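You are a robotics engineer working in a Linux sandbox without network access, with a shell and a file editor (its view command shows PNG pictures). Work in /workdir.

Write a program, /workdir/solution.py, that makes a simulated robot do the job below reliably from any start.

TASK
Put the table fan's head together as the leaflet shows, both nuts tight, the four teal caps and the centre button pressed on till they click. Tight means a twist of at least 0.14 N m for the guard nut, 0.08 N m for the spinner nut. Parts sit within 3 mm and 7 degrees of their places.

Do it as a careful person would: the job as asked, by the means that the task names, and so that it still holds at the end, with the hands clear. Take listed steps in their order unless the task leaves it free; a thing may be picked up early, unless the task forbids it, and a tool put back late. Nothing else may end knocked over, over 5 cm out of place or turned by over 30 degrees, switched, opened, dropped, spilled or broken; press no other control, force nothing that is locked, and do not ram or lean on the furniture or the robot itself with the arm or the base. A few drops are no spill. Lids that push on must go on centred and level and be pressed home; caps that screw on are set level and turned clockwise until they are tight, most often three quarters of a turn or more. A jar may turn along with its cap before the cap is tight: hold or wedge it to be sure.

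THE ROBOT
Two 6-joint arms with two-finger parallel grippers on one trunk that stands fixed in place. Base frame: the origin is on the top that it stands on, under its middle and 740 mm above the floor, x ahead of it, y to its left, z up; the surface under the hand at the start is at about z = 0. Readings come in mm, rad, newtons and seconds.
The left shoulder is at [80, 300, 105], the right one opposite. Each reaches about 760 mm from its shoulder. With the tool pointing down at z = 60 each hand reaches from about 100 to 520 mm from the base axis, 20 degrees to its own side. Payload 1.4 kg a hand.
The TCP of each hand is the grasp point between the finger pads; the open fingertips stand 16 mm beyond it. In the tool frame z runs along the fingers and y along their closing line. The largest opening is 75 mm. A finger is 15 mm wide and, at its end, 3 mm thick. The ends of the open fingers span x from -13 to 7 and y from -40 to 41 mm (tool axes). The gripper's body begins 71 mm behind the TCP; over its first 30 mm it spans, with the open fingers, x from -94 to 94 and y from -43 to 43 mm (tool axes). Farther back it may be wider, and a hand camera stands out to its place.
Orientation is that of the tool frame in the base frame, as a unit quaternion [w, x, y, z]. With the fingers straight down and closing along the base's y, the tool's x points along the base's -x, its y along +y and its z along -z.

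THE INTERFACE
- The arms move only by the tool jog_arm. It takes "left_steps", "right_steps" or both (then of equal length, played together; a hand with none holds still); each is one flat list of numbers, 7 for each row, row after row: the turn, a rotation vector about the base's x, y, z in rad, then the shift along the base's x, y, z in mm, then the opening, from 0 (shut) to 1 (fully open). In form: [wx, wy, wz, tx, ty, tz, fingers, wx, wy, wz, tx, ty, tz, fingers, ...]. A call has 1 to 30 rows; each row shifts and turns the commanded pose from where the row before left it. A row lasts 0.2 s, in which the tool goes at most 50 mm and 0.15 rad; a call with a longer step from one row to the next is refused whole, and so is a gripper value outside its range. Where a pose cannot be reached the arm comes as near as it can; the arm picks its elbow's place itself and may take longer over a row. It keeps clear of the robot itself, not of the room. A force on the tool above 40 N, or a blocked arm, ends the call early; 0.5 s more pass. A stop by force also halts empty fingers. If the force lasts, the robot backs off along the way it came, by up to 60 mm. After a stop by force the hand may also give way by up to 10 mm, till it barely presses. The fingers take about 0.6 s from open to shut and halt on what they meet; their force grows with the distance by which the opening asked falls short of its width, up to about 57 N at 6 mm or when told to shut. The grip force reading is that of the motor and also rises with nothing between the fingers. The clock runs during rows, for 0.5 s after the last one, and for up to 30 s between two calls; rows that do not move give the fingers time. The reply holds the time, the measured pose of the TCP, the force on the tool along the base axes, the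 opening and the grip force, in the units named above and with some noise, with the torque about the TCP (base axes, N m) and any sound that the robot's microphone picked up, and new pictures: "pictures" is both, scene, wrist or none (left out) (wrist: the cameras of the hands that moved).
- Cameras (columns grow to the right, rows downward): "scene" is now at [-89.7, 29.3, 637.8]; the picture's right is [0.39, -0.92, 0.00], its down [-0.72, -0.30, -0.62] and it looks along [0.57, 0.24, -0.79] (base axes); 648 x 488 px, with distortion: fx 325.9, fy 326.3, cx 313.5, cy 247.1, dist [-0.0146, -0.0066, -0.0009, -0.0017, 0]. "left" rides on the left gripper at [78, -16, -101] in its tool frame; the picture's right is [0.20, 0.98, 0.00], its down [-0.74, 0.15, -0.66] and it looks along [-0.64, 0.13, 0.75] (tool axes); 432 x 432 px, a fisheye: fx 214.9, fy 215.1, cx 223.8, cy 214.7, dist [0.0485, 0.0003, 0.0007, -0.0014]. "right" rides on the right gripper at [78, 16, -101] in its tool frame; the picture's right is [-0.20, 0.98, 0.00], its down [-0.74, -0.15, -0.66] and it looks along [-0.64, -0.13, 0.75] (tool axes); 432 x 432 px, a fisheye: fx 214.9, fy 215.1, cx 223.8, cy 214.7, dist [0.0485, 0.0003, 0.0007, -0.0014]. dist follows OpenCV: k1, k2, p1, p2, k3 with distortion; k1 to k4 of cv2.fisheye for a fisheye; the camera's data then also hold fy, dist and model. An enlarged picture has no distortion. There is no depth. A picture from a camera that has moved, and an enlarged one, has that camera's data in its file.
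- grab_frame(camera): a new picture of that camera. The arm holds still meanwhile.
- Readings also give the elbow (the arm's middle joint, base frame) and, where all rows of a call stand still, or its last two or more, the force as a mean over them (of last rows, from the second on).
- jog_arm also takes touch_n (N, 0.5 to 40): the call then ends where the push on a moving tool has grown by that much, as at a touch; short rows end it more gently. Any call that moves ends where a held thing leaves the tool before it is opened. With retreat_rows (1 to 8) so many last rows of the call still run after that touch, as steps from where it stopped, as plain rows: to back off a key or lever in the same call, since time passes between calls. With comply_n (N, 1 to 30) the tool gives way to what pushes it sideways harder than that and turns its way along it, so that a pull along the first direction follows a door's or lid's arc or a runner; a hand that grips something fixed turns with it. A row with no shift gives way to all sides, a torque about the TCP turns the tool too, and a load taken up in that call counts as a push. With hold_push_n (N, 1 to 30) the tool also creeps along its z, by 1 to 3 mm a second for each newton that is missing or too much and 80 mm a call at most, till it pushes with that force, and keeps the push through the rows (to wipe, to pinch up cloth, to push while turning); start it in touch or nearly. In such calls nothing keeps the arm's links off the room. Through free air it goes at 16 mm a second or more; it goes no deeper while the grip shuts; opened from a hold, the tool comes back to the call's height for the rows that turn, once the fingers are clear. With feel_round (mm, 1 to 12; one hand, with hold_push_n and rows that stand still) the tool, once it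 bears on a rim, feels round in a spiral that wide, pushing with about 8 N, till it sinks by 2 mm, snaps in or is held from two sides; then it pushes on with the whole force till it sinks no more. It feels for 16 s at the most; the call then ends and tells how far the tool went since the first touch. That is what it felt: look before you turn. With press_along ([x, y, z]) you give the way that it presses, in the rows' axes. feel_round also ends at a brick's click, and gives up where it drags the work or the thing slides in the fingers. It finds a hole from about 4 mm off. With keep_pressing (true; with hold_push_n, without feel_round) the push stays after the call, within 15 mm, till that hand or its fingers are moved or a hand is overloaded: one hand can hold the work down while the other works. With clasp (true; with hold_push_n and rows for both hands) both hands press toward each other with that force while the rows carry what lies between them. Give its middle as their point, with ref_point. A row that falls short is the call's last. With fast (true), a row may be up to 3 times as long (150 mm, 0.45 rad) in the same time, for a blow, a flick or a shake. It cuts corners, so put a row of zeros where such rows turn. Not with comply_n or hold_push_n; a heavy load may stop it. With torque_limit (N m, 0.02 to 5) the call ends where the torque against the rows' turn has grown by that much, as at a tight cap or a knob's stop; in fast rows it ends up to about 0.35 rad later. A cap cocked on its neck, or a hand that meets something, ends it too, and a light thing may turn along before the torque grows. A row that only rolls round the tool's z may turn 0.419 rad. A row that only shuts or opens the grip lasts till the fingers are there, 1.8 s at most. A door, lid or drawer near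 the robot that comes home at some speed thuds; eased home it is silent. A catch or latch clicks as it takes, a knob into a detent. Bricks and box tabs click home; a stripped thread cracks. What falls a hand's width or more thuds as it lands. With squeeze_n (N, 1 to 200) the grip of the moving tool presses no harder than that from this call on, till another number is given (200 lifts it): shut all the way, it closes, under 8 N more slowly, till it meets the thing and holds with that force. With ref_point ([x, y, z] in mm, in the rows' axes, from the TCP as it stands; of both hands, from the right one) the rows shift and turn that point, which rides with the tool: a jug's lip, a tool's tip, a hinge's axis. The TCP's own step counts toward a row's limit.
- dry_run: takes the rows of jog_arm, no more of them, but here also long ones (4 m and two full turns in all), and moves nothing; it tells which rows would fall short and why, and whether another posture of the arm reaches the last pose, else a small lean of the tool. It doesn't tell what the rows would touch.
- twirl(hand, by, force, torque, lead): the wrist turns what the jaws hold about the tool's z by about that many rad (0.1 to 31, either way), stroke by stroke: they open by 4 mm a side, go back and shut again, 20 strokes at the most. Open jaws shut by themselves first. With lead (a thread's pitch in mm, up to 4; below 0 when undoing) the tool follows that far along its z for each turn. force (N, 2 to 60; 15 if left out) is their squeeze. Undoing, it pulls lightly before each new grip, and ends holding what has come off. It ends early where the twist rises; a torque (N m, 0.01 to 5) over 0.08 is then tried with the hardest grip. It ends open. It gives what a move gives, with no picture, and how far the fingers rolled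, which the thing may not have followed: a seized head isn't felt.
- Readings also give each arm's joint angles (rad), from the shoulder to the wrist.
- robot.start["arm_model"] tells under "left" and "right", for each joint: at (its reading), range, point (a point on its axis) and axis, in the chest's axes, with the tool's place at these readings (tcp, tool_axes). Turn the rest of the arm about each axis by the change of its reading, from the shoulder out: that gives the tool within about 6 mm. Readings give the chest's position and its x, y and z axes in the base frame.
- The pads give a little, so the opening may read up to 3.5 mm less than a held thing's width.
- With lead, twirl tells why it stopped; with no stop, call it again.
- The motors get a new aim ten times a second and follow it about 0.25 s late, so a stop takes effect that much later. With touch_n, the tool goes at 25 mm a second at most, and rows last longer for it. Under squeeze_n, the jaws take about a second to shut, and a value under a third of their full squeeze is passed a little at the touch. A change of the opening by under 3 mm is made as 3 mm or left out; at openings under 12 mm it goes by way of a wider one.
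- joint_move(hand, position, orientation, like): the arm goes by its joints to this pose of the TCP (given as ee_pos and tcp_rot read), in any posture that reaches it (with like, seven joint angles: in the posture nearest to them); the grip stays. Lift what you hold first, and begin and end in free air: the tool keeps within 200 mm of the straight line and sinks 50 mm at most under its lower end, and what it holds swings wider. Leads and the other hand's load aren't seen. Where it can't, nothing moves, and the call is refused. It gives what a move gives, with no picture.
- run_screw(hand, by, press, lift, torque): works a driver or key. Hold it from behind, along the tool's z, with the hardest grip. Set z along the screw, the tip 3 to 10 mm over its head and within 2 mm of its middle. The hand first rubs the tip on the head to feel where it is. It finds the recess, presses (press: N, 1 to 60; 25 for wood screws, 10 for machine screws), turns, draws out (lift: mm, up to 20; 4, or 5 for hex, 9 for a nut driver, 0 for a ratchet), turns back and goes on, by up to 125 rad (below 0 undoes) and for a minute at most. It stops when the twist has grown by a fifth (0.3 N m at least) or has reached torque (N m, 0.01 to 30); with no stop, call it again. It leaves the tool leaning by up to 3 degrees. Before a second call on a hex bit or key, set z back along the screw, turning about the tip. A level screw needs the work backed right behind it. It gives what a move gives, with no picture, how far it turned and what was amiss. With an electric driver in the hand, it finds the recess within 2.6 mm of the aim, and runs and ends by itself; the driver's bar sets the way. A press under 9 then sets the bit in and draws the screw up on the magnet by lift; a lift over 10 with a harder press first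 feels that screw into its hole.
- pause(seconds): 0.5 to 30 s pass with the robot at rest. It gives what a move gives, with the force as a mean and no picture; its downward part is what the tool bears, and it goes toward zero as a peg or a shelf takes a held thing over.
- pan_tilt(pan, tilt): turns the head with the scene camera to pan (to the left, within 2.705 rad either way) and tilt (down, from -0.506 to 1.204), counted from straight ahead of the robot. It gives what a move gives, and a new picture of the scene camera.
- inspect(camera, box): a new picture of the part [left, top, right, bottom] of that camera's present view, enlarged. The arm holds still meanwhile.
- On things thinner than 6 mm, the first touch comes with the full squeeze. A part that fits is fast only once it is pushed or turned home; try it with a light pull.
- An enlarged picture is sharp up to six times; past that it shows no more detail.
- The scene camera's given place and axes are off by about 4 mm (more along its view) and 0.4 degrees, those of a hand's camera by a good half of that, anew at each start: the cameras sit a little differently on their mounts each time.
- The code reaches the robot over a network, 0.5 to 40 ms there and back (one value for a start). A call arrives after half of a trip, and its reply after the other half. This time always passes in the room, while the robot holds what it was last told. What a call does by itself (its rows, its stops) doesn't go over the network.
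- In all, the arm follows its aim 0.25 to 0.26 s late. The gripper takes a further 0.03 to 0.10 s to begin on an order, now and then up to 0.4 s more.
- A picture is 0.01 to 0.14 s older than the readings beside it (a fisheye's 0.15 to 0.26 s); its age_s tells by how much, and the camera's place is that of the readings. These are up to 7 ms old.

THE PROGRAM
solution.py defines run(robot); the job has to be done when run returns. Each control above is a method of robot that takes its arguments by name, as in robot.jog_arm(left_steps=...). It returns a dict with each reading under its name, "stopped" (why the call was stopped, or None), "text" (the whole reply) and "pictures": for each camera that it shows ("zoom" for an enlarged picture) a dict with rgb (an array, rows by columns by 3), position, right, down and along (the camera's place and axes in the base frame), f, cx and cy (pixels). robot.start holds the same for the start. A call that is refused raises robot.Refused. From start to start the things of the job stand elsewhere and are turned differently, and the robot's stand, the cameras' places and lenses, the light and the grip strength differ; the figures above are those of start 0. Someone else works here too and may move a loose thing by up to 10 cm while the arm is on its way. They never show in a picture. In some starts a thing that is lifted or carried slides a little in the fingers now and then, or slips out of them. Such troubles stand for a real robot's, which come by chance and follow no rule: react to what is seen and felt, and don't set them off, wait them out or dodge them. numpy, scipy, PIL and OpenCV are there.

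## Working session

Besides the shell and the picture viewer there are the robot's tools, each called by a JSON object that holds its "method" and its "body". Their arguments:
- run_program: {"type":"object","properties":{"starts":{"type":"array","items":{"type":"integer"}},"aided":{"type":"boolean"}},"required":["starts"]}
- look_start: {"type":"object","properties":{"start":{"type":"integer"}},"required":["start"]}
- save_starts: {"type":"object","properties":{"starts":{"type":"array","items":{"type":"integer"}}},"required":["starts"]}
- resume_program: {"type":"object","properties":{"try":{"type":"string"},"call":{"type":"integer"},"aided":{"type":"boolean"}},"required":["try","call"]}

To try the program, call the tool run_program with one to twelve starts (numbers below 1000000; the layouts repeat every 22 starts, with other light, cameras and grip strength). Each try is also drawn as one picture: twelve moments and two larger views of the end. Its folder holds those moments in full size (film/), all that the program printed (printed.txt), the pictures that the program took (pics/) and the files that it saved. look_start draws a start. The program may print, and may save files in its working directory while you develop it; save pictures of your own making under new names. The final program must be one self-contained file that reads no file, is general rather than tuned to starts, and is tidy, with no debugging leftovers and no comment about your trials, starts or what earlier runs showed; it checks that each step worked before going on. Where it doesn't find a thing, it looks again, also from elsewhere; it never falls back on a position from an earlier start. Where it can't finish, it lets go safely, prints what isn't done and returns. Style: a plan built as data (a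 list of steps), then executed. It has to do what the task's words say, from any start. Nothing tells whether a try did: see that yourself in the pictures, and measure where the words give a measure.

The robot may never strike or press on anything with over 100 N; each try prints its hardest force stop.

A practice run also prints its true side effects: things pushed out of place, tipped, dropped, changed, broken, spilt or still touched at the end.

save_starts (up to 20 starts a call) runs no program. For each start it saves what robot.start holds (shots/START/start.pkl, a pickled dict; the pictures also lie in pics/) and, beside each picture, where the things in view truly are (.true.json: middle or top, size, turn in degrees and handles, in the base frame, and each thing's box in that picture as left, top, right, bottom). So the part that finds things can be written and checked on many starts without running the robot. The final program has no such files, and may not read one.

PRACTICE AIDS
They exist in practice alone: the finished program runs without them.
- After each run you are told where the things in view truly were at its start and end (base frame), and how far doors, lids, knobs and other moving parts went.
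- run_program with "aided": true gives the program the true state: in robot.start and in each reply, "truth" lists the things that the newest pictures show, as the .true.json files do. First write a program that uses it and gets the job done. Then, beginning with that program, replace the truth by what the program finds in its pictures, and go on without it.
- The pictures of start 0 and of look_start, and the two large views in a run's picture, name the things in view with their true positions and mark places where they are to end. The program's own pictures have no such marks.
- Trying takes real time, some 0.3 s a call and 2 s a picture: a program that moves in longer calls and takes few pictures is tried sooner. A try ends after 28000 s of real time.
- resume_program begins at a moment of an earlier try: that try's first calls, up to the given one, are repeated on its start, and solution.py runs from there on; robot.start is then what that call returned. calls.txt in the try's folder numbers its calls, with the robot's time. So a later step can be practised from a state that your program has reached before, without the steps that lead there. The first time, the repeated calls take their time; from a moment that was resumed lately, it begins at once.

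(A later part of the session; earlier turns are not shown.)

```bash
cd /workdir; cat dev/n_plan.py; sed -n 240,300p dev/old046/j_fit.py; ls; cat dev/x_debug.py
```

```text
# ---------------------------------------------------------------- the job

GUARD_NUT_TWIST, SPINNER_NUT_TWIST = 0.33, 0.21
QUARTERS = (0, 90, 180, 270)


def preparation(fitter):
    return [
        ("find the housing", fitter.find_housing),
        ("learn the arm's errors", fitter.calibrate),
        ("find the parts", fitter.survey),
        ("clear the way for the guards", fitter.clear_the_way),
        ("free the rear guard", fitter.uncover),
    ]


def assembly(fitter):
    """The leaflet's steps, each as its name, its action and that action's arguments."""
    housing = fitter.housing
    rear, guard_nut, spacer, propeller, spinner, front, button = (
        fitter.all_of(kind)[0] for kind in (REAR_GUARD, GUARD_NUT, SPACER, PROPELLER, SPINNER_NUT, FRONT_GUARD, BUTTON))
    collar = Seat(housing, 65 * UP, [(50, 3.0), (12, 0.6)], rest=6.0, swing=45)
    shaft_end = Seat(housing, 107 * UP, [(8, 0.6)], rest=6.4, swing=45)
    return [
        ("put the rear guard on", fitter.slip_on, rear,
         Seat(housing, REAR_GUARD_FOOT * UP, [(53, 2.5), (15, 1.2), (2.5, 0.4)], push=1.0, turns=QUARTERS)),
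        ("start the guard nut", fitter.start_thread, guard_nut, collar),
        ("tighten the guard nut", fitter.screw, guard_nut, collar, GUARD_NUT_TWIST),
        ("put the spacer on", fitter.slip_on, spacer, Seat(housing, 77 * UP, [(38, 0.6)])),
        ("put the propeller on", fitter.slip_on, propeller, Seat(housing, 87 * UP, [(28, 0.6)])),
        ("start the spinner nut", fitter.start_thread, spinner, shaft_end),
        ("tighten the spinner nut", fitter.screw, spinner, shaft_end, SPINNER_NUT_TWIST),
        ("put the front guard on", fitter.close_cage, front,
         Seat(rear, FRONT_GUARD_FOOT * UP, [(14, 0.6)], push=1.5, turns=QUARTERS)),
        *[(f"press cap {number} on", fitter.snap_cap_on, Seat(rear, PIN_PLACES[pin] + 37 * UP, [(11, 0.6)], rest=1.4), 18)
          for number, pin in enumerate((3, 0, 2, 1), 1)],
        ("press the centre button on", fitter.snap_on, button,
         Seat(rear, (FRONT_GUARD_FOOT + 36.6) * UP, [(5.4, 0.6)], rest=1.4), 22, (10.0, 10.6)),
    ]


def execute(fitter, steps, tries=6):
    """Does the steps in their order, each one again where it goes wrong; gives the names of those that are not done."""
    for number, (name, action, *arguments) in enumerate(steps):
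        for attempt in range(tries):
            try:
                begin(fitter, name)
                if attempt:
                    fitter.recover()
                action(*arguments)
                break
            except (Trouble, fitter.robot.Refused) as trouble:
                print(f"{name}: {trouble}")
        else:
            return [step[0] for step in steps[number:]]
    return []


def run(robot):
    fitter = Fitter(robot)
    undone = execute(fitter, preparation(fitter))
    undone = undone + ["put the head together"] if undone else execute(fitter, assembly(fitter))
    undone += execute(fitter, [("take the hand clear", fitter.withdraw)])
    print("Not done: " + "; ".join(undone) if undone else "The fan's head is put together.")
            if self.merit(down, 0, self.bulk.points(hand.width), rings_of(self.others()), -1.0, margin=-0.2) is not None:
                hand.sink(down, seat.push)
                self.push_home(most)
            hand.ease()
            self.release()
            if hand.has_clicked():
                self.seen_on(part, seat)
                seat.receive(part)
                return
            self.confirm(part, seat, seat.rest, seat.drop)
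        self.press_top(part, seat, most + 4)

    def snap_cap_on(self, seat, most):
        """Presses on that one of the loose caps which is the handiest for the pin."""
        if seat.part is None:
            caps = [cap for cap in self.all_of(CAP) if cap.host is None]
            seat.part = best_first(((self.ways_to_take(cap, seat) or [(-99, None)])[0][0], cap) for cap in caps)[0][1]
        self.snap_on(seat.part, seat, most)

    def press_top(self, part, seat, most):
        hand, top = self.hand, carry(part.at, part.kind.height * UP)
        points, rings = self.bulk.points(0), rings_of(self.others(part))
        tools = [gripping(top, self.arm.bearing(top) + swing * DEG, lean) for swing in range(-60, 61, 15) for lean in LEANS[4:]]
        ways = best_first((self.merit(tool, 12, points, rings), tool) for tool in tools)
        if not ways:
            raise Trouble(f"no way to press the {part.kind.name}")
        hand.opening = 0.0
        self.travel(shifted(ways[0][1], 12 * UP))
        fit, _ = self.sight(part, 4, HELD)
        if fit.quality < 0.8 * LOOKS[part.kind].trusted:
            raise Trouble(f"the {part.kind.name} does not show on its seat")
        tool = shifted(ways[0][1], fit.at[:3, 3] - part.place)
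        hand.settle(shifted(tool, 4 * UP), 1.0, 2.0)
        hand.follow([tool, tool], 4.0, [0, 3.0], after=2)
        clicked = self.push_home(most)
        self.rise(22)
        there = self.seen_on(part, seat)
        if not clicked and (there is None or there[2, 3] > seat.rest / 3):
            raise Trouble(f"the {part.kind.name} does not click")
        seat.receive(part)

    def recover(self):
        """Brings things into a known state after a step has gone wrong."""
        hand, part = self.hand, self.held
        hand.rest()
        self.hand.ease()
        if part is not None and not self.has_hold():
            part.at, self.held = pose(np.r_[(hand.at @ self.in_hand)[:2, 3], BOARD]), None
            hand.set_fingers(GRIPS[part.kind].opening)
            self.rise(30)
            self.search(part)
        elif part is None:
            hand.set_fingers(hand.width + 10)
            self.rise(22)

    def withdraw(self):
        """Puts down what is still held and takes the hand clear of the fan."""
        if self.has_hold():
            self.move_aside(self.held)
        next(self.charts(LOOKOUTS[-1:] + LOOKOUTS), None)
__pycache__
dev
pics
runs
shots
solution.py
start0

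import os, pickle, time, sys, types, glob, traceback, builtins
np.set_printoptions(formatter={'float': lambda v: f'{v:.2f}'}, linewidth=200)
K6 = np.array([1, 1, 1, 1 / DEG, 1 / DEG, 1 / DEG])
SHOWN = [0]; LOG = open('log.txt', 'w', buffering=1); T0 = time.time(); CURRENT = []
def say(*a): builtins.print(f'[{SHOWN[0]}]', *a, file=LOG)
def print(*a): builtins.print(f'[{SHOWN[0]}]', *a); say('!!', *a)
def show(view, items, name, fit=None, screens=()):
    os.makedirs('dbg', exist_ok=True); SHOWN[0] += 1
    names = {id(k.mesh): k.name for k in globals().values() if isinstance(k, Kind)}
    ref = lambda items: [(names.get(id(m), 2 * m.points[:, 1].__abs__().min()), a) for m, a in items]
    pickle.dump(dict(jpg=cv2.imencode('.jpg', view.rgb, [1, 97])[1], camera=view.camera, focal=view.focal, middle=view.middle, fisheye=view.fisheye,
                     name=name + (f' q{fit.quality:.2f} n{fit.count}' if fit else ''), items=ref(items), screens=ref(screens), truth=CURRENT[:]), open(f'dbg/{SHOWN[0]:03d}.pkl', 'wb'))
class Counter:
    def __init__(s, robot, n=0): s.r, s.n, s.start, s.Refused = robot, n, robot.start, robot.Refused
    def __getattr__(s, k):
        f = getattr(s.r, k)
        def g(**kw):
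            s.n += 1; r = f(**kw)
            if k in ('inspect', 'grab_frame'): CURRENT[:] = r.get('truth') or []
            if k in ('jog_arm', 'pause'):
                extra = [l[:110] for l in r['text'].split('\n') if l[:4] not in ('left', 'righ', 'ches', 'head', '') and l[:2] != 't:']
                if extra: say('   >>', extra)
            return r
        return g
def _module():
    m = types.ModuleType(__name__); m.__dict__.update(globals()); sys.modules[__name__] = m
class _P(pickle.Pickler):
    def persistent_id(s, o):
        if isinstance(o, Kind): return ('kind', o.name)
        if isinstance(o, Counter): return ('robot', '')
        if isinstance(o, HandBulk): return ('bulk', '')
class _U(pickle.Unpickler):
    def find_class(s, m, n):
        return globals()[n] if m in ('<run_path>', '__main__') else super().find_class(m, n)
    def persistent_load(s, p):
        return s.robot if p[0] == 'robot' else HandBulk() if p[0] == 'bulk' else {k.name: k for k in globals().values() if isinstance(k, Kind)}[p[1]]
def begin(b, name):
    b.hand.reply = dict(t=b.hand.reply['t'], left_gripper_force=0); os.makedirs('ck', exist_ok=True)
    _module(); _P(open(f'ck/{b.robot.n}.pkl', 'wb')).dump((b, b.robot.n, name)); say('==', name, 'call', b.robot.n, f't{b.hand.reply["t"]:.0f} wall{time.time() - T0:.0f} cpu{time.process_time():.0f}')
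def restore(robot, run, call):
    _module(); u = _U(open(f'/workdir/runs/{run}/ck/{call}.pkl', 'rb')); u.robot = Counter(robot)
    b, u.robot.n, name = u.load()
    for p in b.parts: p.fallen = getattr(p, 'fallen', False)
    b.hand.leans = False; b.arm.limits[2, 0] = 0.3; b.came_from = getattr(b, 'came_from', b.held and b.held.at)
    return b, name
def state(b, tag=''):
    h = b.hand; az, ln = stance_of(h.at)
    say(f'{tag} t{h.reply["t"]:.0f} tip', carry(h.at, TIP), f'az{az / DEG:.1f} lean{ln / DEG:.1f} w{h.width} g{h.reply["left_gripper_force"]}', 'F', h.force, 'M', h.moment)
_note = Hand.note
def _noted(s, reply): _note(s, reply); s.reply = reply
Hand.note = _noted
_run = run
def run(robot):
    try: _run(Counter(robot))
    except Exception: print(traceback.format_exc()[-700:])
    say('== end', f'wall{time.time() - T0:.0f} cpu{time.process_time():.0f}')
def resume(robot, name, call, last=None):
    b, step = restore(robot, name, call)
    steps = preparation(b); names = [s[0] for s in steps]
    if step in names:
        if execute(b, steps[names.index(step):]): return
        step = None
    if not b.all_of(FRONT_GUARD):
        cage = b.all_of(CAGE)[0]; cage.kind = REAR_GUARD; b.parts.append(Part(FRONT_GUARD, np.eye(4))); steps = assembly(b); b.parts.pop(); cage.kind = CAGE
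    else: steps = assembly(b)
    names = [s[0] for s in steps]
    print(execute(b, steps[names.index(step) if step else 0:names.index(last) + 1 if last else None]))
    if not last: execute(b, [("withdraw", b.withdraw)])
```

```bash
cd /workdir; cat dev/h_bench.py dev/h_find.py
```

```text
# ---------------------------------------------------------------- looking and moving among the parts

FREE, FOREARM_RADIUS = 12.0, 56.0
RESTING = (6, 6, 1.5, 0.01, 0.01, 0.3)
TIPPED = (8, 8, 5, 0.2, 0.2, 0.3)


class Bench:
    """The hand among the parts."""

    def __init__(self, robot):
        self.robot, self.hand, self.bulk = robot, Hand(robot), HandBulk()
        self.arm, self.parts, self.housing = self.hand.arm, [], None
        self.held, self.in_hand, self.came_from = None, None, None

    def others(self, *left_out):
        return [part for part in self.parts if part is not self.held and part not in left_out]

    def moving_points(self):
        points = self.bulk.points(max(self.hand.opening, self.hand.width))
        if self.held:
            points = np.vstack([points, carry(self.in_hand, skin(self.held.kind.mesh, 9.0))])
        return points

    def forearm_room(self, joints, rings):
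        """The clearance of the forearm and the wrist from the rings on the arm's own side."""
        return clearance(self.arm.forearm(joints), rings[rings[:, 1] > OWN_SIDE], 30 + FOREARM_RADIUS) - FOREARM_RADIUS

    def room_along(self, path, points, rings):
        """The least clearance of the tool's points and the forearm, from the rings and the board, on a path of joints."""
        least = 30.0
        for start, end in zip(path, path[1:]):
            for joints in np.linspace(start, end, 2 + int(np.abs(end - start) @ [50, 50, 35, 20, 15, 10])):
                there = carry(self.arm.true_pose(joints), points)
                least = min(least, clearance(there, rings), there[:, 2].min() - BOARD, self.forearm_room(joints, rings))
        return least

    def allowed(self, path):
        """Whether the robot agrees to the path of joint readings."""
        shares = np.arange(0, 1, 1 / np.clip(28 // len(path), 1, 4))
        stops = [start + (end - start) * share for start, end in zip(path, path[1:]) for share in shares] + [path[-1]] * 2
        poses = [self.arm.read_pose(joints) for joints in stops]
        try:
            text = self.robot.dry_run(left_steps=self.hand.flat([gap(b, a) for a, b in zip(poses, poses[1:])]))["text"]
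        except self.robot.Refused:
            return False
        return "fall short" not in text

    def raised(self, tool, joints, height):
        """Joint readings with the fingertips at least that high; where need be, leaning more and nearer mid reach."""
        tip = carry(tool, TIP)
        if tip[2] >= height:
            return joints
        inward = heading(self.arm.bearing(tip)) * (-1 if math.dist(tip[:2], self.arm.pivots[0, :2]) > 160 else 1)
        for more, back in ((0, 0), (5, 0), (10, 0), (15, 10), (10, 30), (20, 30), (10, 60), (25, 60), (15, 100), (40, 100)):
            point = np.r_[tip[:2], height] + back * inward
            found = self.arm.solve(pose(point, tool[:3, :3] @ turn([0, -more * DEG, 0])) @ pose(-TIP), joints, 0.02)
            if found is not None:
                return found
        return None

    def rise(self, by):
        """Lifts the empty fingers straight up."""
        hand = self.hand
        path = [self.raised(hand.at, hand.joints, hand.tip[2] + by * share) for share in (0.5, 1.0)]
        hand.drive([joints for joints in path if joints is not None], 10.0, after=0)

    def arches(self, ends, points, rings, wanted):
        """Paths up, across and down between the ends, each with how far it falls short of the wanted clearance."""
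        for height in (0, 60, 90, 120, 150, 175, 200, 230):
            up, down = (self.raised(self.arm.true_pose(joints), joints, height) for joints in ends)
            if up is not None and down is not None:
                legs = zip(([ends[0], up], [up, down], [down, ends[1]]), (wanted[0], FREE, wanted[1]))
                lack = max((least - self.room_along(leg, points, rings)) / max(1.5, least - 3) for leg, least in legs)
                yield lack, [ends[0], up, down, ends[1]]

    def detours(self, ends, points, rings, wanted):
        """Paths between the ends, found by random steps from both; once in the open, they stay there."""
        trees, dice = [[([joints], least)] for joints, least in zip(ends, wanted)], np.random.default_rng(0)
        for count in range(1200):
            tree, other = trees[count % 2], trees[1 - count % 2]
            path, least = max((tree[k] for k in dice.integers(len(tree), size=2)), key=lambda branch: branch[1])
            tool = self.arm.true_pose(path[-1])
            step = dice.normal([0, 0, 1, 0, 0]) * dice.choice([0.4, 1.0]) * [30, 30, 25, 0.3, 0.1]
            azimuth, lean = stance_of(tool) + step[3:]
            goal = gripping(carry(tool, TIP) + step[:3], azimuth, np.clip(lean, 0, 65 * DEG))
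            joints = self.arm.solve(goal, path[-1], 0.02)
            if joints is not None and self.room_along([path[-1], joints], points, rings) >= least:
                path, least = path + [joints], np.clip(self.room_along([joints, joints], points, rings) - 1, least, FREE)
                tree.append((path, least))
                rest, also = other[dice.integers(len(other))]
                if min(least, also) == FREE and self.room_along([joints, rest[-1]], points, rings) >= FREE:
                    yield self.shortened((path + rest[::-1])[::1 - 2 * (count % 2)], points, rings)

    def shortened(self, path, points, rings):
        """The path without those corners that can be cut freely."""
        short = path[:1]
        for corner, beyond in zip(path[1:], path[2:]):
            if self.room_along([short[-1], beyond], points, rings) < FREE:
                short.append(corner)
        return short + path[-1:]

    def travel(self, goal):
        """Takes the hand to the goal over, or else round, whatever stands between."""
        ends = [self.hand.here(), self.arm.solve(goal, self.arm.home, -0.2)]
        if ends[1] is None:
            raise Trouble("a pose is out of reach")
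        points, rings = self.moving_points(), rings_of(self.others())
        rooms = [self.room_along([joints, joints], points, rings) for joints in ends]
        wanted = [min(FREE, room - 0.2 * abs(room) - 0.3) for room in (rooms[0], max(rooms[1], -2.0))]

        def paths():
            arches = []
            for lack, path in self.arches(ends, points, rings, wanted):
                arches.append((-lack, path))
                if lack <= 0:
                    yield path
            say('detour', [round(float(way[0]), 2) for way in arches])
            yield from itertools.islice(self.detours(ends, points, rings, wanted), 5)
            say('tight travel')
            yield from (path for merit, path in best_first(arches) if -1 < merit < 0)

        path = next(filter(self.allowed, paths()), None)
        if path is None:
            raise Trouble("no free way for the hand")
        self.hand.trim(0.5)
        self.hand.drive(path[1:], 12.0 if len(path) > 4 else 22.0 if self.held else 35.0, after=0)
        self.hand.rest()
        self.hand.trim(0.4)

    def screens(self, part):
        """The fingers and the parts that may hide some of this one from the camera."""
        eye, found = (self.hand.at @ self.hand.mount)[:3, 3], [self.hand.fingers()]
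        middle, size = part.ball
        for other in self.parts:
            centre, radius = other.ball
            share = np.clip((centre - eye) @ (middle - eye) / np.sum((middle - eye) ** 2), 0, 1)
            if other is not part and np.linalg.norm(eye + share * (middle - eye) - centre) < radius + share * size:
                found.append(other.screen)
        return found

    def sight(self, part, reach, sigma, guesses=None, level=False, view=None):
        """Fits the part, from the guessed poses, to an enlarged picture of where it is expected."""
        mesh = part.kind.mesh
        view = view or self.hand.zoom(carry(part.at, mesh.points), reach + 2)
        if view is None:
            return Fit(part.at, np.zeros((6, 6)), 0.0, 0), None
        screens, fresh = self.screens(part), not view.edge_maps
        fit = locate(view, mesh, guesses or [part.at], reach, sigma, screens, level)
        if part.kind.wire and part.host is None:
            fit = by_wires(view, part.kind, fit, sigma, screens)
        if fresh or not (part.fallen or part.kind is COVERED_GUARD and reach > 40): show(view, [(mesh, fit.at)], part.kind.name, fit, screens)
        return fit, view

    def sight_lying(self, part, reach, doubt=0.0):
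        """Finds a loose part within reach of where it is thought to lie; tells whether it did."""
        if part.fallen and part.kind.radius < 30:
            return self.sight_fallen(part, max(reach, 8))
        if part.kind is COVERED_GUARD and not part.tipped:
            return self.sight_covered(part)
        kind, look = part.kind, LOOKS[part.kind]
        standing = not part.tipped and part.place[2] < BOARD + 20
        if not standing:
            fit, _ = self.sight(part, reach, TIPPED)
        else:
            eye, middle = (self.hand.at @ self.hand.mount)[:3, 3], part.ball[0]
            moves = [(middle - eye) * (BOARD + foot - part.place[2]) / (middle - eye)[2] for foot in look.feet]
            guesses = [at for move in moves for at in turned(shifted(part.at, move), kind, 12)]
            fit, view = self.sight(part, reach, RESTING, guesses, level=True)
            if kind.period and view:
                fit, _ = self.sight(part, 1, RESTING, turned(fit.at, kind, 3), level=True, view=view)
            if part.fallen and view and fit.quality < look.trusted:
                guesses = [fit.at @ pose(rot=turn(tilt * DEG * heading(way * DEG)))
                           for tilt in (12, 24) for way in range(0, 360, 45)]
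                (fit, _), standing = self.sight(part, 10, TIPPED, guesses, view=view), False
        say(' lying', kind.name, f'{fit.quality:.2f}', fit.count, fit.at[:3, 3], gap(fit.at, part.at) * K6)
        if fit.quality < look.trusted + doubt or fit.count < 25 + kind.radius:
            return False
        part.at = upright(fit.at[:3, 3], yaw_of(fit.at)) if standing else fit.at
        return True

    def sight_covered(self, guard):
        """Finds the rear guard about its place, tipped by what lies on its far side; tells whether it did."""
        away, view, fits = self.arm.bearing(guard.place), None, []
        foot = guard.place - 40 * heading(away)
        guard.at = upright(foot + 25 * UP, away + 135 * DEG)
        for tilt, swing in itertools.product((12, 18, 24), range(-30, 31, 15)):
            tipped = pose(foot + 0.8 * tilt * UP, turn(heading(away + (swing + 90) * DEG) * tilt * DEG))
            guesses = [tipped @ upright((0, 0, 0), away + angle * DEG) for angle in range(95, 176, 10)]
            fit, view = self.sight(guard, 45, (15, 15, 8, 0.15, 0.15, 0.2), guesses, level=True, view=view)
            fits.append(fit)
        fits.sort(key=lambda found: -found.quality)
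        fit, _ = self.sight(guard, 5, TIPPED, [found.at for found in fits[:3]], view=view)
        say(' covered', [f'{f.quality:.2f}' for f in fits], f'{fit.quality:.2f}', fit.count, fit.at[:3, 3], tilt_of(fit.at) / DEG, yaw_of(fit.at) / DEG)
        guard.at = fit.at
        return fit.quality > LOOKS[guard.kind].trusted + 0.07 and fit.count > 25 + guard.kind.radius

    def sight_fallen(self, part, reach, doubt=0.0):
        """Finds a small part that may lie in any way within reach of its place; tells whether it did."""
        kind, middle, view, fits = part.kind, part.ball[0], None, []
        circle = np.arange(16) * 22.5 * DEG
        sweeps = [(0, [0]), (25, circle), (45, circle), (65, circle), *((90, quarter) for quarter in circle.reshape(4, 4))]
        if kind not in (SPACER, GUARD_NUT):
            sweeps += [(115, circle), (135, circle), (180, [0])]
        for tilt, ways in sweeps:
            guesses = [at for way in ways for at in turned(lying(kind, middle, turn(heading(way) * tilt * DEG)), kind, 4)]
            fit, view = self.sight(part, reach, TIPPED, guesses, level=True, view=view)
            fits.append(fit)
        if part.tipped:
            fits.append(self.sight(part, reach, TIPPED, level=True, view=view)[0])
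        axis = part.at[:3, 2]
        fit = max(fits, key=lambda found: found.count * max(found.quality - 0.33, 0) ** 2 * (7 + found.at[:3, 2] @ axis))
        say(' fallen', kind.name, [f'{tilt_of(f.at) / DEG:.0f}:{f.quality:.2f}' for f in fits], fit.count, fit.at[:3, 3])
        if view: show(view, [(kind.mesh, fit.at)], 'fallen ' + kind.name, fit, self.screens(part))
        at, look = fit.at, LOOKS[kind]
        if fit.quality < look.trusted + doubt or fit.count < 25 or not look.has_hue(view, carry(at, kind.mesh.points)):
            return False
        if kind in (SPACER, GUARD_NUT) and at[2, 2] < 0:
            at = at @ pose(kind.height * UP, turn([math.pi, 0, 0]))
        part.at = at if tilt_of(at) > 10 * DEG else upright(at[:3, 3], yaw_of(at))
        return True


def best_first(ways):
    """Those pairs of a merit and a way that have a merit, sorted by it."""
    return sorted((way for way in ways if way[0] is not None), key=lambda way: -way[0])


def turned(at, kind, step):
    """The pose at all turns that look different, so close that the part's rim goes about step mm from one to the next."""
    count = math.ceil(kind.period * kind.radius / step) if kind.period else 1
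    return [at @ upright((0, 0, 0), wrap(k / count, 1) * (kind.period or 0)) for k in range(count)]


def deepened(at, eye, shares):
    """The pose at several distances along the line of sight."""
    return [shifted(at, (at[:3, 3] - eye) * share) for share in shares]


# ---------------------------------------------------------------- finding the parts

COUNTS = {REAR_GUARD: 1, FRONT_GUARD: 1, PROPELLER: 1, GUARD_NUT: 1, BUTTON: 1, SPINNER_NUT: 1, CAP: 4, STAND: 1, SPACER: 1}
LOOKOUTS = [(490, -8), (340, -20), (200, -50), (170, -12)]
SPARE_LOOKOUTS = [(340, 2), (490, -10), (490, 3), (470, -22), (420, -35), (270, -35), (180, -70), (180, 15)]
CALIBRATION_STANCES = [(-110, 100, 165, 0, 25), (-10, 0, 160, 0, 35), (0, 0, 145, 40, 35),
                       (0, 0, 145, -40, 35), (0, 0, 180, 0, 50), (-45, 0, 130, 0, 18),
                       (65, -15, 170, 15, 45), (-75, 40, 100, -30, 25), (-60, -50, 130, 35, 28)]
UNCALIBRATED = (10, 10, 10, 0.1, 0.1, 0.1)
DEPTHS = (0, -0.03, 0.03, -0.06, 0.06)


class Finder(Bench):
    """Finds the parts, and the arm's own errors."""

    def __init__(self, robot):
        super().__init__(robot)
        self.bare = np.zeros(GRID.shape[:2], bool)

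    def all_of(self, kind):
        return [part for part in self.parts if part.kind is kind]

    def charts(self, lookouts):
        """A chart from each lookout (distance from the arm's base, bearing in degrees) that the hand can get to."""
        hand = self.hand
        for distance, bearing in lookouts:
            distance = np.clip(distance, 170, 490)
            height = np.interp(distance, (170, 200, 340, 490), (150, 168, 168, 175))
            lean = np.interp(distance, (170, 200, 340, 490), (5, 10, 10, 30))
            point = np.r_[self.arm.pivots[0, :2], height] + distance * heading(bearing * DEG)
            hand.opening = 0.0
            try:
                self.travel(gripping(point, bearing * DEG, lean * DEG))
            except Trouble as trouble:
                say('lookout', distance, bearing, trouble)
                continue
            chart = Chart(hand.frame(), carry(hand.at, finger_mesh(hand.width).points).reshape(2, -1, 3))
            show(chart.view, [part.screen for part in self.parts], f'lookout {distance:.0f} {bearing:.0f}')
            yield chart

    def find_housing(self):
        for chart in self.charts([(300, -15)] + LOOKOUTS + SPARE_LOOKOUTS):
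            for _, place in chart.spots(HOUSING, 3):
                part = Part(HOUSING, pose(place))
                guesses = [at for start in deepened(part.at, chart.view.eye, DEPTHS) for at in turned(start, HOUSING, 12)]
                fit, _ = self.sight(part, 40, UNCALIBRATED, guesses)
                say('housing', f'{fit.quality:.2f}', place, fit.at[:3, 3], yaw_of(fit.at) / DEG)
                if fit.quality > LOOKS[HOUSING].trusted:
                    part.at = upright(np.r_[fit.at[:2, 3], BOARD], yaw_of(fit.at))
                    self.housing, self.parts = part, [part]
                    return
        raise Trouble("the housing is not to be seen")

    def find_fingers(self):
        """Corrects the camera's mount by where the fingers show in its pictures; tells whether they did."""
        hand, mesh, sigma = self.hand, finger_mesh(self.hand.width), (3, 3, 3, 1e-5, 1e-5, 1e-5)
        sides = np.array([-1, 1]) * (hand.width / 2 + 3)
        tips = [carry(hand.at, [(x, y, z) for x in (-20, 7) for z in (-20, 16)]) for y in sides]
        both, *each = [hand.zoom(points) for points in (np.vstack(tips), *tips)]
        fit = locate(both, mesh, deepened(hand.at, both.eye, (0, -0.02, 0.02)), 6, sigma)
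        fit = refine(each, mesh, fit.at, hand.at, sigma, reaches=(8, 6, 4, 3))
        for view in each: show(view, [(mesh, fit.at)], "fingers", fit)
        say('fingers', f'{fit.quality:.2f}', gap(fit.at, hand.at)[:3])
        if fit.quality > 0.35:
            hand.mount = inverse(fit.at) @ both.camera
        return fit.quality > 0.35

    def calibrate(self):
        """Learns the arm's errors from the housing, seen in several postures."""
        hand, housing, fingers_found = self.hand, self.housing, False
        out, hand.opening = heading(self.arm.bearing(housing.place)), FULL_OPENING
        for along, beside, height, swing, lean in CALIBRATION_STANCES:
            point = housing.place + along * out + beside * np.cross(UP, out) + height * UP
            try:
                self.travel(gripping(point, self.arm.bearing(point) + swing * DEG, lean * DEG))
            except Trouble as trouble:
                say('stance', trouble)
                continue
            fingers_found = fingers_found or self.find_fingers()
            learnt = len(self.arm.sightings)
            guesses = deepened(housing.at, (hand.at @ hand.mount)[:3, 3], DEPTHS if learnt < 3 else (0,))
            fit, view = self.sight(housing, 6 if learnt >= 3 else 16 if learnt else 30, UNCALIBRATED, guesses)
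            say(' cal', f'{fit.quality:.2f}', gap(fit.at, housing.at) * K6)
            if fit.quality > 0.45:
                self.arm.learn(view.joints, view.read, fit, housing.at)
        if len(self.arm.sightings) < 6 or not fingers_found:
            raise Trouble("too few pictures show the housing and the fingers clearly")
        housing.at = self.arm.anchor() @ housing.at

    def is_taken(self, part):
        """Whether another known thing stands where this one is thought to be."""
        middle = part.ball[0][None]
        for other in self.others(part):
            if {part.kind, other.kind} not in ({BUTTON, STAND}, {SPACER, PEG}):
                rings = other.rings()
                rings = rings[rings[:, 4] < BOARD + 40] * [1, 1, 0, 1, 0, 1] + [0, 0, 0, 0, 0, 30]
                if clearance(middle, rings) < 0.6 * min(part.kind.radius, 20):
                    return True
        return False

    def recognise(self, part, chart, near=None):
        """Looks for the part in the chart, wherever no other known thing stands; tells whether it was found."""
        spots = chart.spots(part.kind)
        if near is not None:
            spots.append((0.51, np.r_[near[:2], BOARD]))
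            spots.sort(key=lambda spot: np.linalg.norm(spot[1] - near) / 400 - spot[0])
        tried = 0
        for score, place in spots:
            part.at = pose(place)
            if tried < 3 and not self.is_taken(part):
                tried += 1
                say('spot', part.kind.name, f'{score:.2f}', place)
                found = self.sight_lying(part, max(14 * part.fallen, 6 + 0.15 * part.kind.radius), 0.05)
                if not found and score > 0.5 and part.kind in (BUTTON, CAP, SPINNER_NUT) and not part.fallen:
                    found = self.sight_fallen(part, 14, 0.1)
                if found and not self.is_taken(part):
                    return True
        return False

    def missing(self):
        found = [REAR_GUARD if part.kind is COVERED_GUARD else part.kind for part in self.parts]
        return [kind for kind, count in COUNTS.items() if found.count(kind) < count]

    def survey(self):
        """Finds all the parts, and the bare stretches of the board."""
        for number, chart in enumerate(self.charts(LOOKOUTS + SPARE_LOOKOUTS), 1):
            self.bare |= chart.bare > 0.5
            for kind in self.missing():
                while kind in self.missing() and self.recognise(part := Part(kind, np.eye(4)), chart):
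                    self.parts.append(part)
            if number > len(LOOKOUTS) and REAR_GUARD in self.missing():
                if self.recognise(part := Part(COVERED_GUARD, np.eye(4)), chart):
                    self.parts.append(part)
            if number >= len(LOOKOUTS) and set(self.missing()) <= {STAND}:
                return
        raise Trouble("not to be seen: " + ", ".join(kind.name for kind in self.missing() if kind is not STAND))

    def search(self, part):
        """Finds a part again that is not where it was."""
        last = part.at
        distance, bearing = np.linalg.norm((part.place - self.arm.pivots[0])[:2]), self.arm.bearing(part.place) / DEG
        nearby = [(distance - 30, bearing), (distance - 110, bearing + 12), (distance + 30, bearing - 12)]
        for chart in self.charts(nearby + LOOKOUTS + SPARE_LOOKOUTS):
            if self.recognise(part, chart, last[:3, 3]):
                return
            part.at = last
        raise Trouble(f"the {part.kind.name} is not to be seen")
```

```bash
cd /workdir; ls runs | tail -15; ls runs/078_start268 | head; cat runs/078_start268/printed.txt | head -40; sed -n 575,700p runs/078_start268/calls.txt | cut -c1-220
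```

```text
075_start261
076_start234
077_start234
078_start261
078_start262
078_start263
078_start264
078_start265
078_start266
078_start267
078_start268
078_start269
078_start270
078_start271
078_start272
calls.txt
film
film.png
pics
printed.txt
solution.py
press cap 2 on: the cap is not between the fingers
press cap 2 on: the cap is not between the fingers
press cap 2 on: the cap is not between the fingers
press cap 2 on: the cap is not between the fingers
press cap 2 on: the cap is not between the fingers
press cap 2 on: no way to take the cap
Not done: press cap 2 on; press cap 3 on; press cap 4 on; press the centre button on
575 895.7 s jog_arm
576 897.0 s jog_arm
577 898.4 s jog_arm
578 898.4 s inspect
579 898.5 s inspect
580 902.5 s jog_arm
581 904.1 s jog_arm
582 905.2 s jog_arm
583 907.1 s jog_arm
584 908.0 s jog_arm
585 908.0 s inspect
586 908.2 s inspect
587 911.8 s jog_arm
588 913.4 s jog_arm
589 913.4 s inspect
590 913.5 s inspect
591 916.7 s jog_arm
592 918.2 s jog_arm
593 921.5 s jog_arm
594 923.4 s jog_arm
595 925.4 s jog_arm
596 927.3 s jog_arm
597 929.0 s jog_arm
598 931.2 s jog_arm
599 932.2 s jog_arm
600 933.1 s jog_arm
601 934.0 s jog_arm
602 934.0 s inspect
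603 936.1 s jog_arm
604 938.0 s jog_arm
605 939.9 s jog_arm
606 941.9 s jog_arm
607 943.6 s jog_arm
608 944.9 s jog_arm
609 946.4 s jog_arm
610 946.4 s inspect
611 948.5 s jog_arm
612 950.0 s jog_arm
613 951.5 s jog_arm
614 952.9 s jog_arm
615 954.4 s jog_arm
616 955.9 s jog_arm
617 957.8 s jog_arm
618 959.0 s jog_arm
619 959.9 s jog_arm
620 959.9 s inspect
621 962.1 s jog_arm
622 963.6 s jog_arm
623 965.2 s jog_arm
624 966.5 s jog_arm
625 967.8 s jog_arm
626 969.1 s jog_arm
627 970.5 s jog_arm
628 970.5 s inspect
629 972.1 s jog_arm
630 973.6 s jog_arm
631 975.0 s jog_arm
632 976.1 s jog_arm
633 977.2 s jog_arm
634 978.1 s jog_arm
635 978.1 s inspect
636 980.2 s jog_arm
637 982.1 s jog_arm
638 983.6 s jog_arm
639 985.0 s jog_arm
640 986.3 s jog_arm
641 987.6 s jog_arm
642 988.9 s jog_arm
643 988.9 s inspect
644 990.8 s jog_arm
645 992.3 s jog_arm
646 993.8 s jog_arm
647 995.4 s jog_arm
648 996.7 s jog_arm
649 998.2 s jog_arm
650 999.5 s jog_arm
651 1000.8 s jog_arm
652 1001.8 s jog_arm
653 1001.8 s inspect
654 1003.8 s jog_arm
655 1005.7 s jog_arm
656 1007.7 s jog_arm
657 1009.6 s jog_arm
658 1011.5 s jog_arm
659 1012.6 s jog_arm
660 1012.6 s inspect
661 1013.9 s jog_arm
662 1014.8 s jog_arm
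663 1014.8 s inspect
664 1017.1 s jog_arm
665 1019.3 s jog_arm
666 1021.4 s jog_arm
667 1023.4 s jog_arm
668 1025.3 s jog_arm
669 1027.2 s jog_arm
670 1029.1 s jog_arm
671 1029.1 s inspect
672 1031.2 s jog_arm
673 1033.2 s jog_arm
674 1035.1 s jog_arm
675 1037.0 s jog_arm
676 1038.7 s jog_arm
677 1040.7 s jog_arm
678 1042.6 s jog_arm
679 1043.7 s jog_arm
680 1047.0 s jog_arm
681 1049.1 s jog_arm
682 1050.1 s jog_arm
683 1051.3 s jog_arm
684 1052.7 s jog_arm
685 1053.6 s jog_arm
686 1054.6 s jog_arm
687 1055.7 s jog_arm
688 1056.8 s jog_arm
689 1057.9 s jog_arm
690 1059.3 s jog_arm
691 1064.4 s dry_run
692 1065.9 s dry_run
693 1072.4 s jog_arm
694 1076.3 s jog_arm
695 1077.3 s pause
696 1077.3 s inspect
697 1079.0 s jog_arm
698 1079.2 s dry_run
699 1080.9 s jog_arm
700 1081.9 s pause
```

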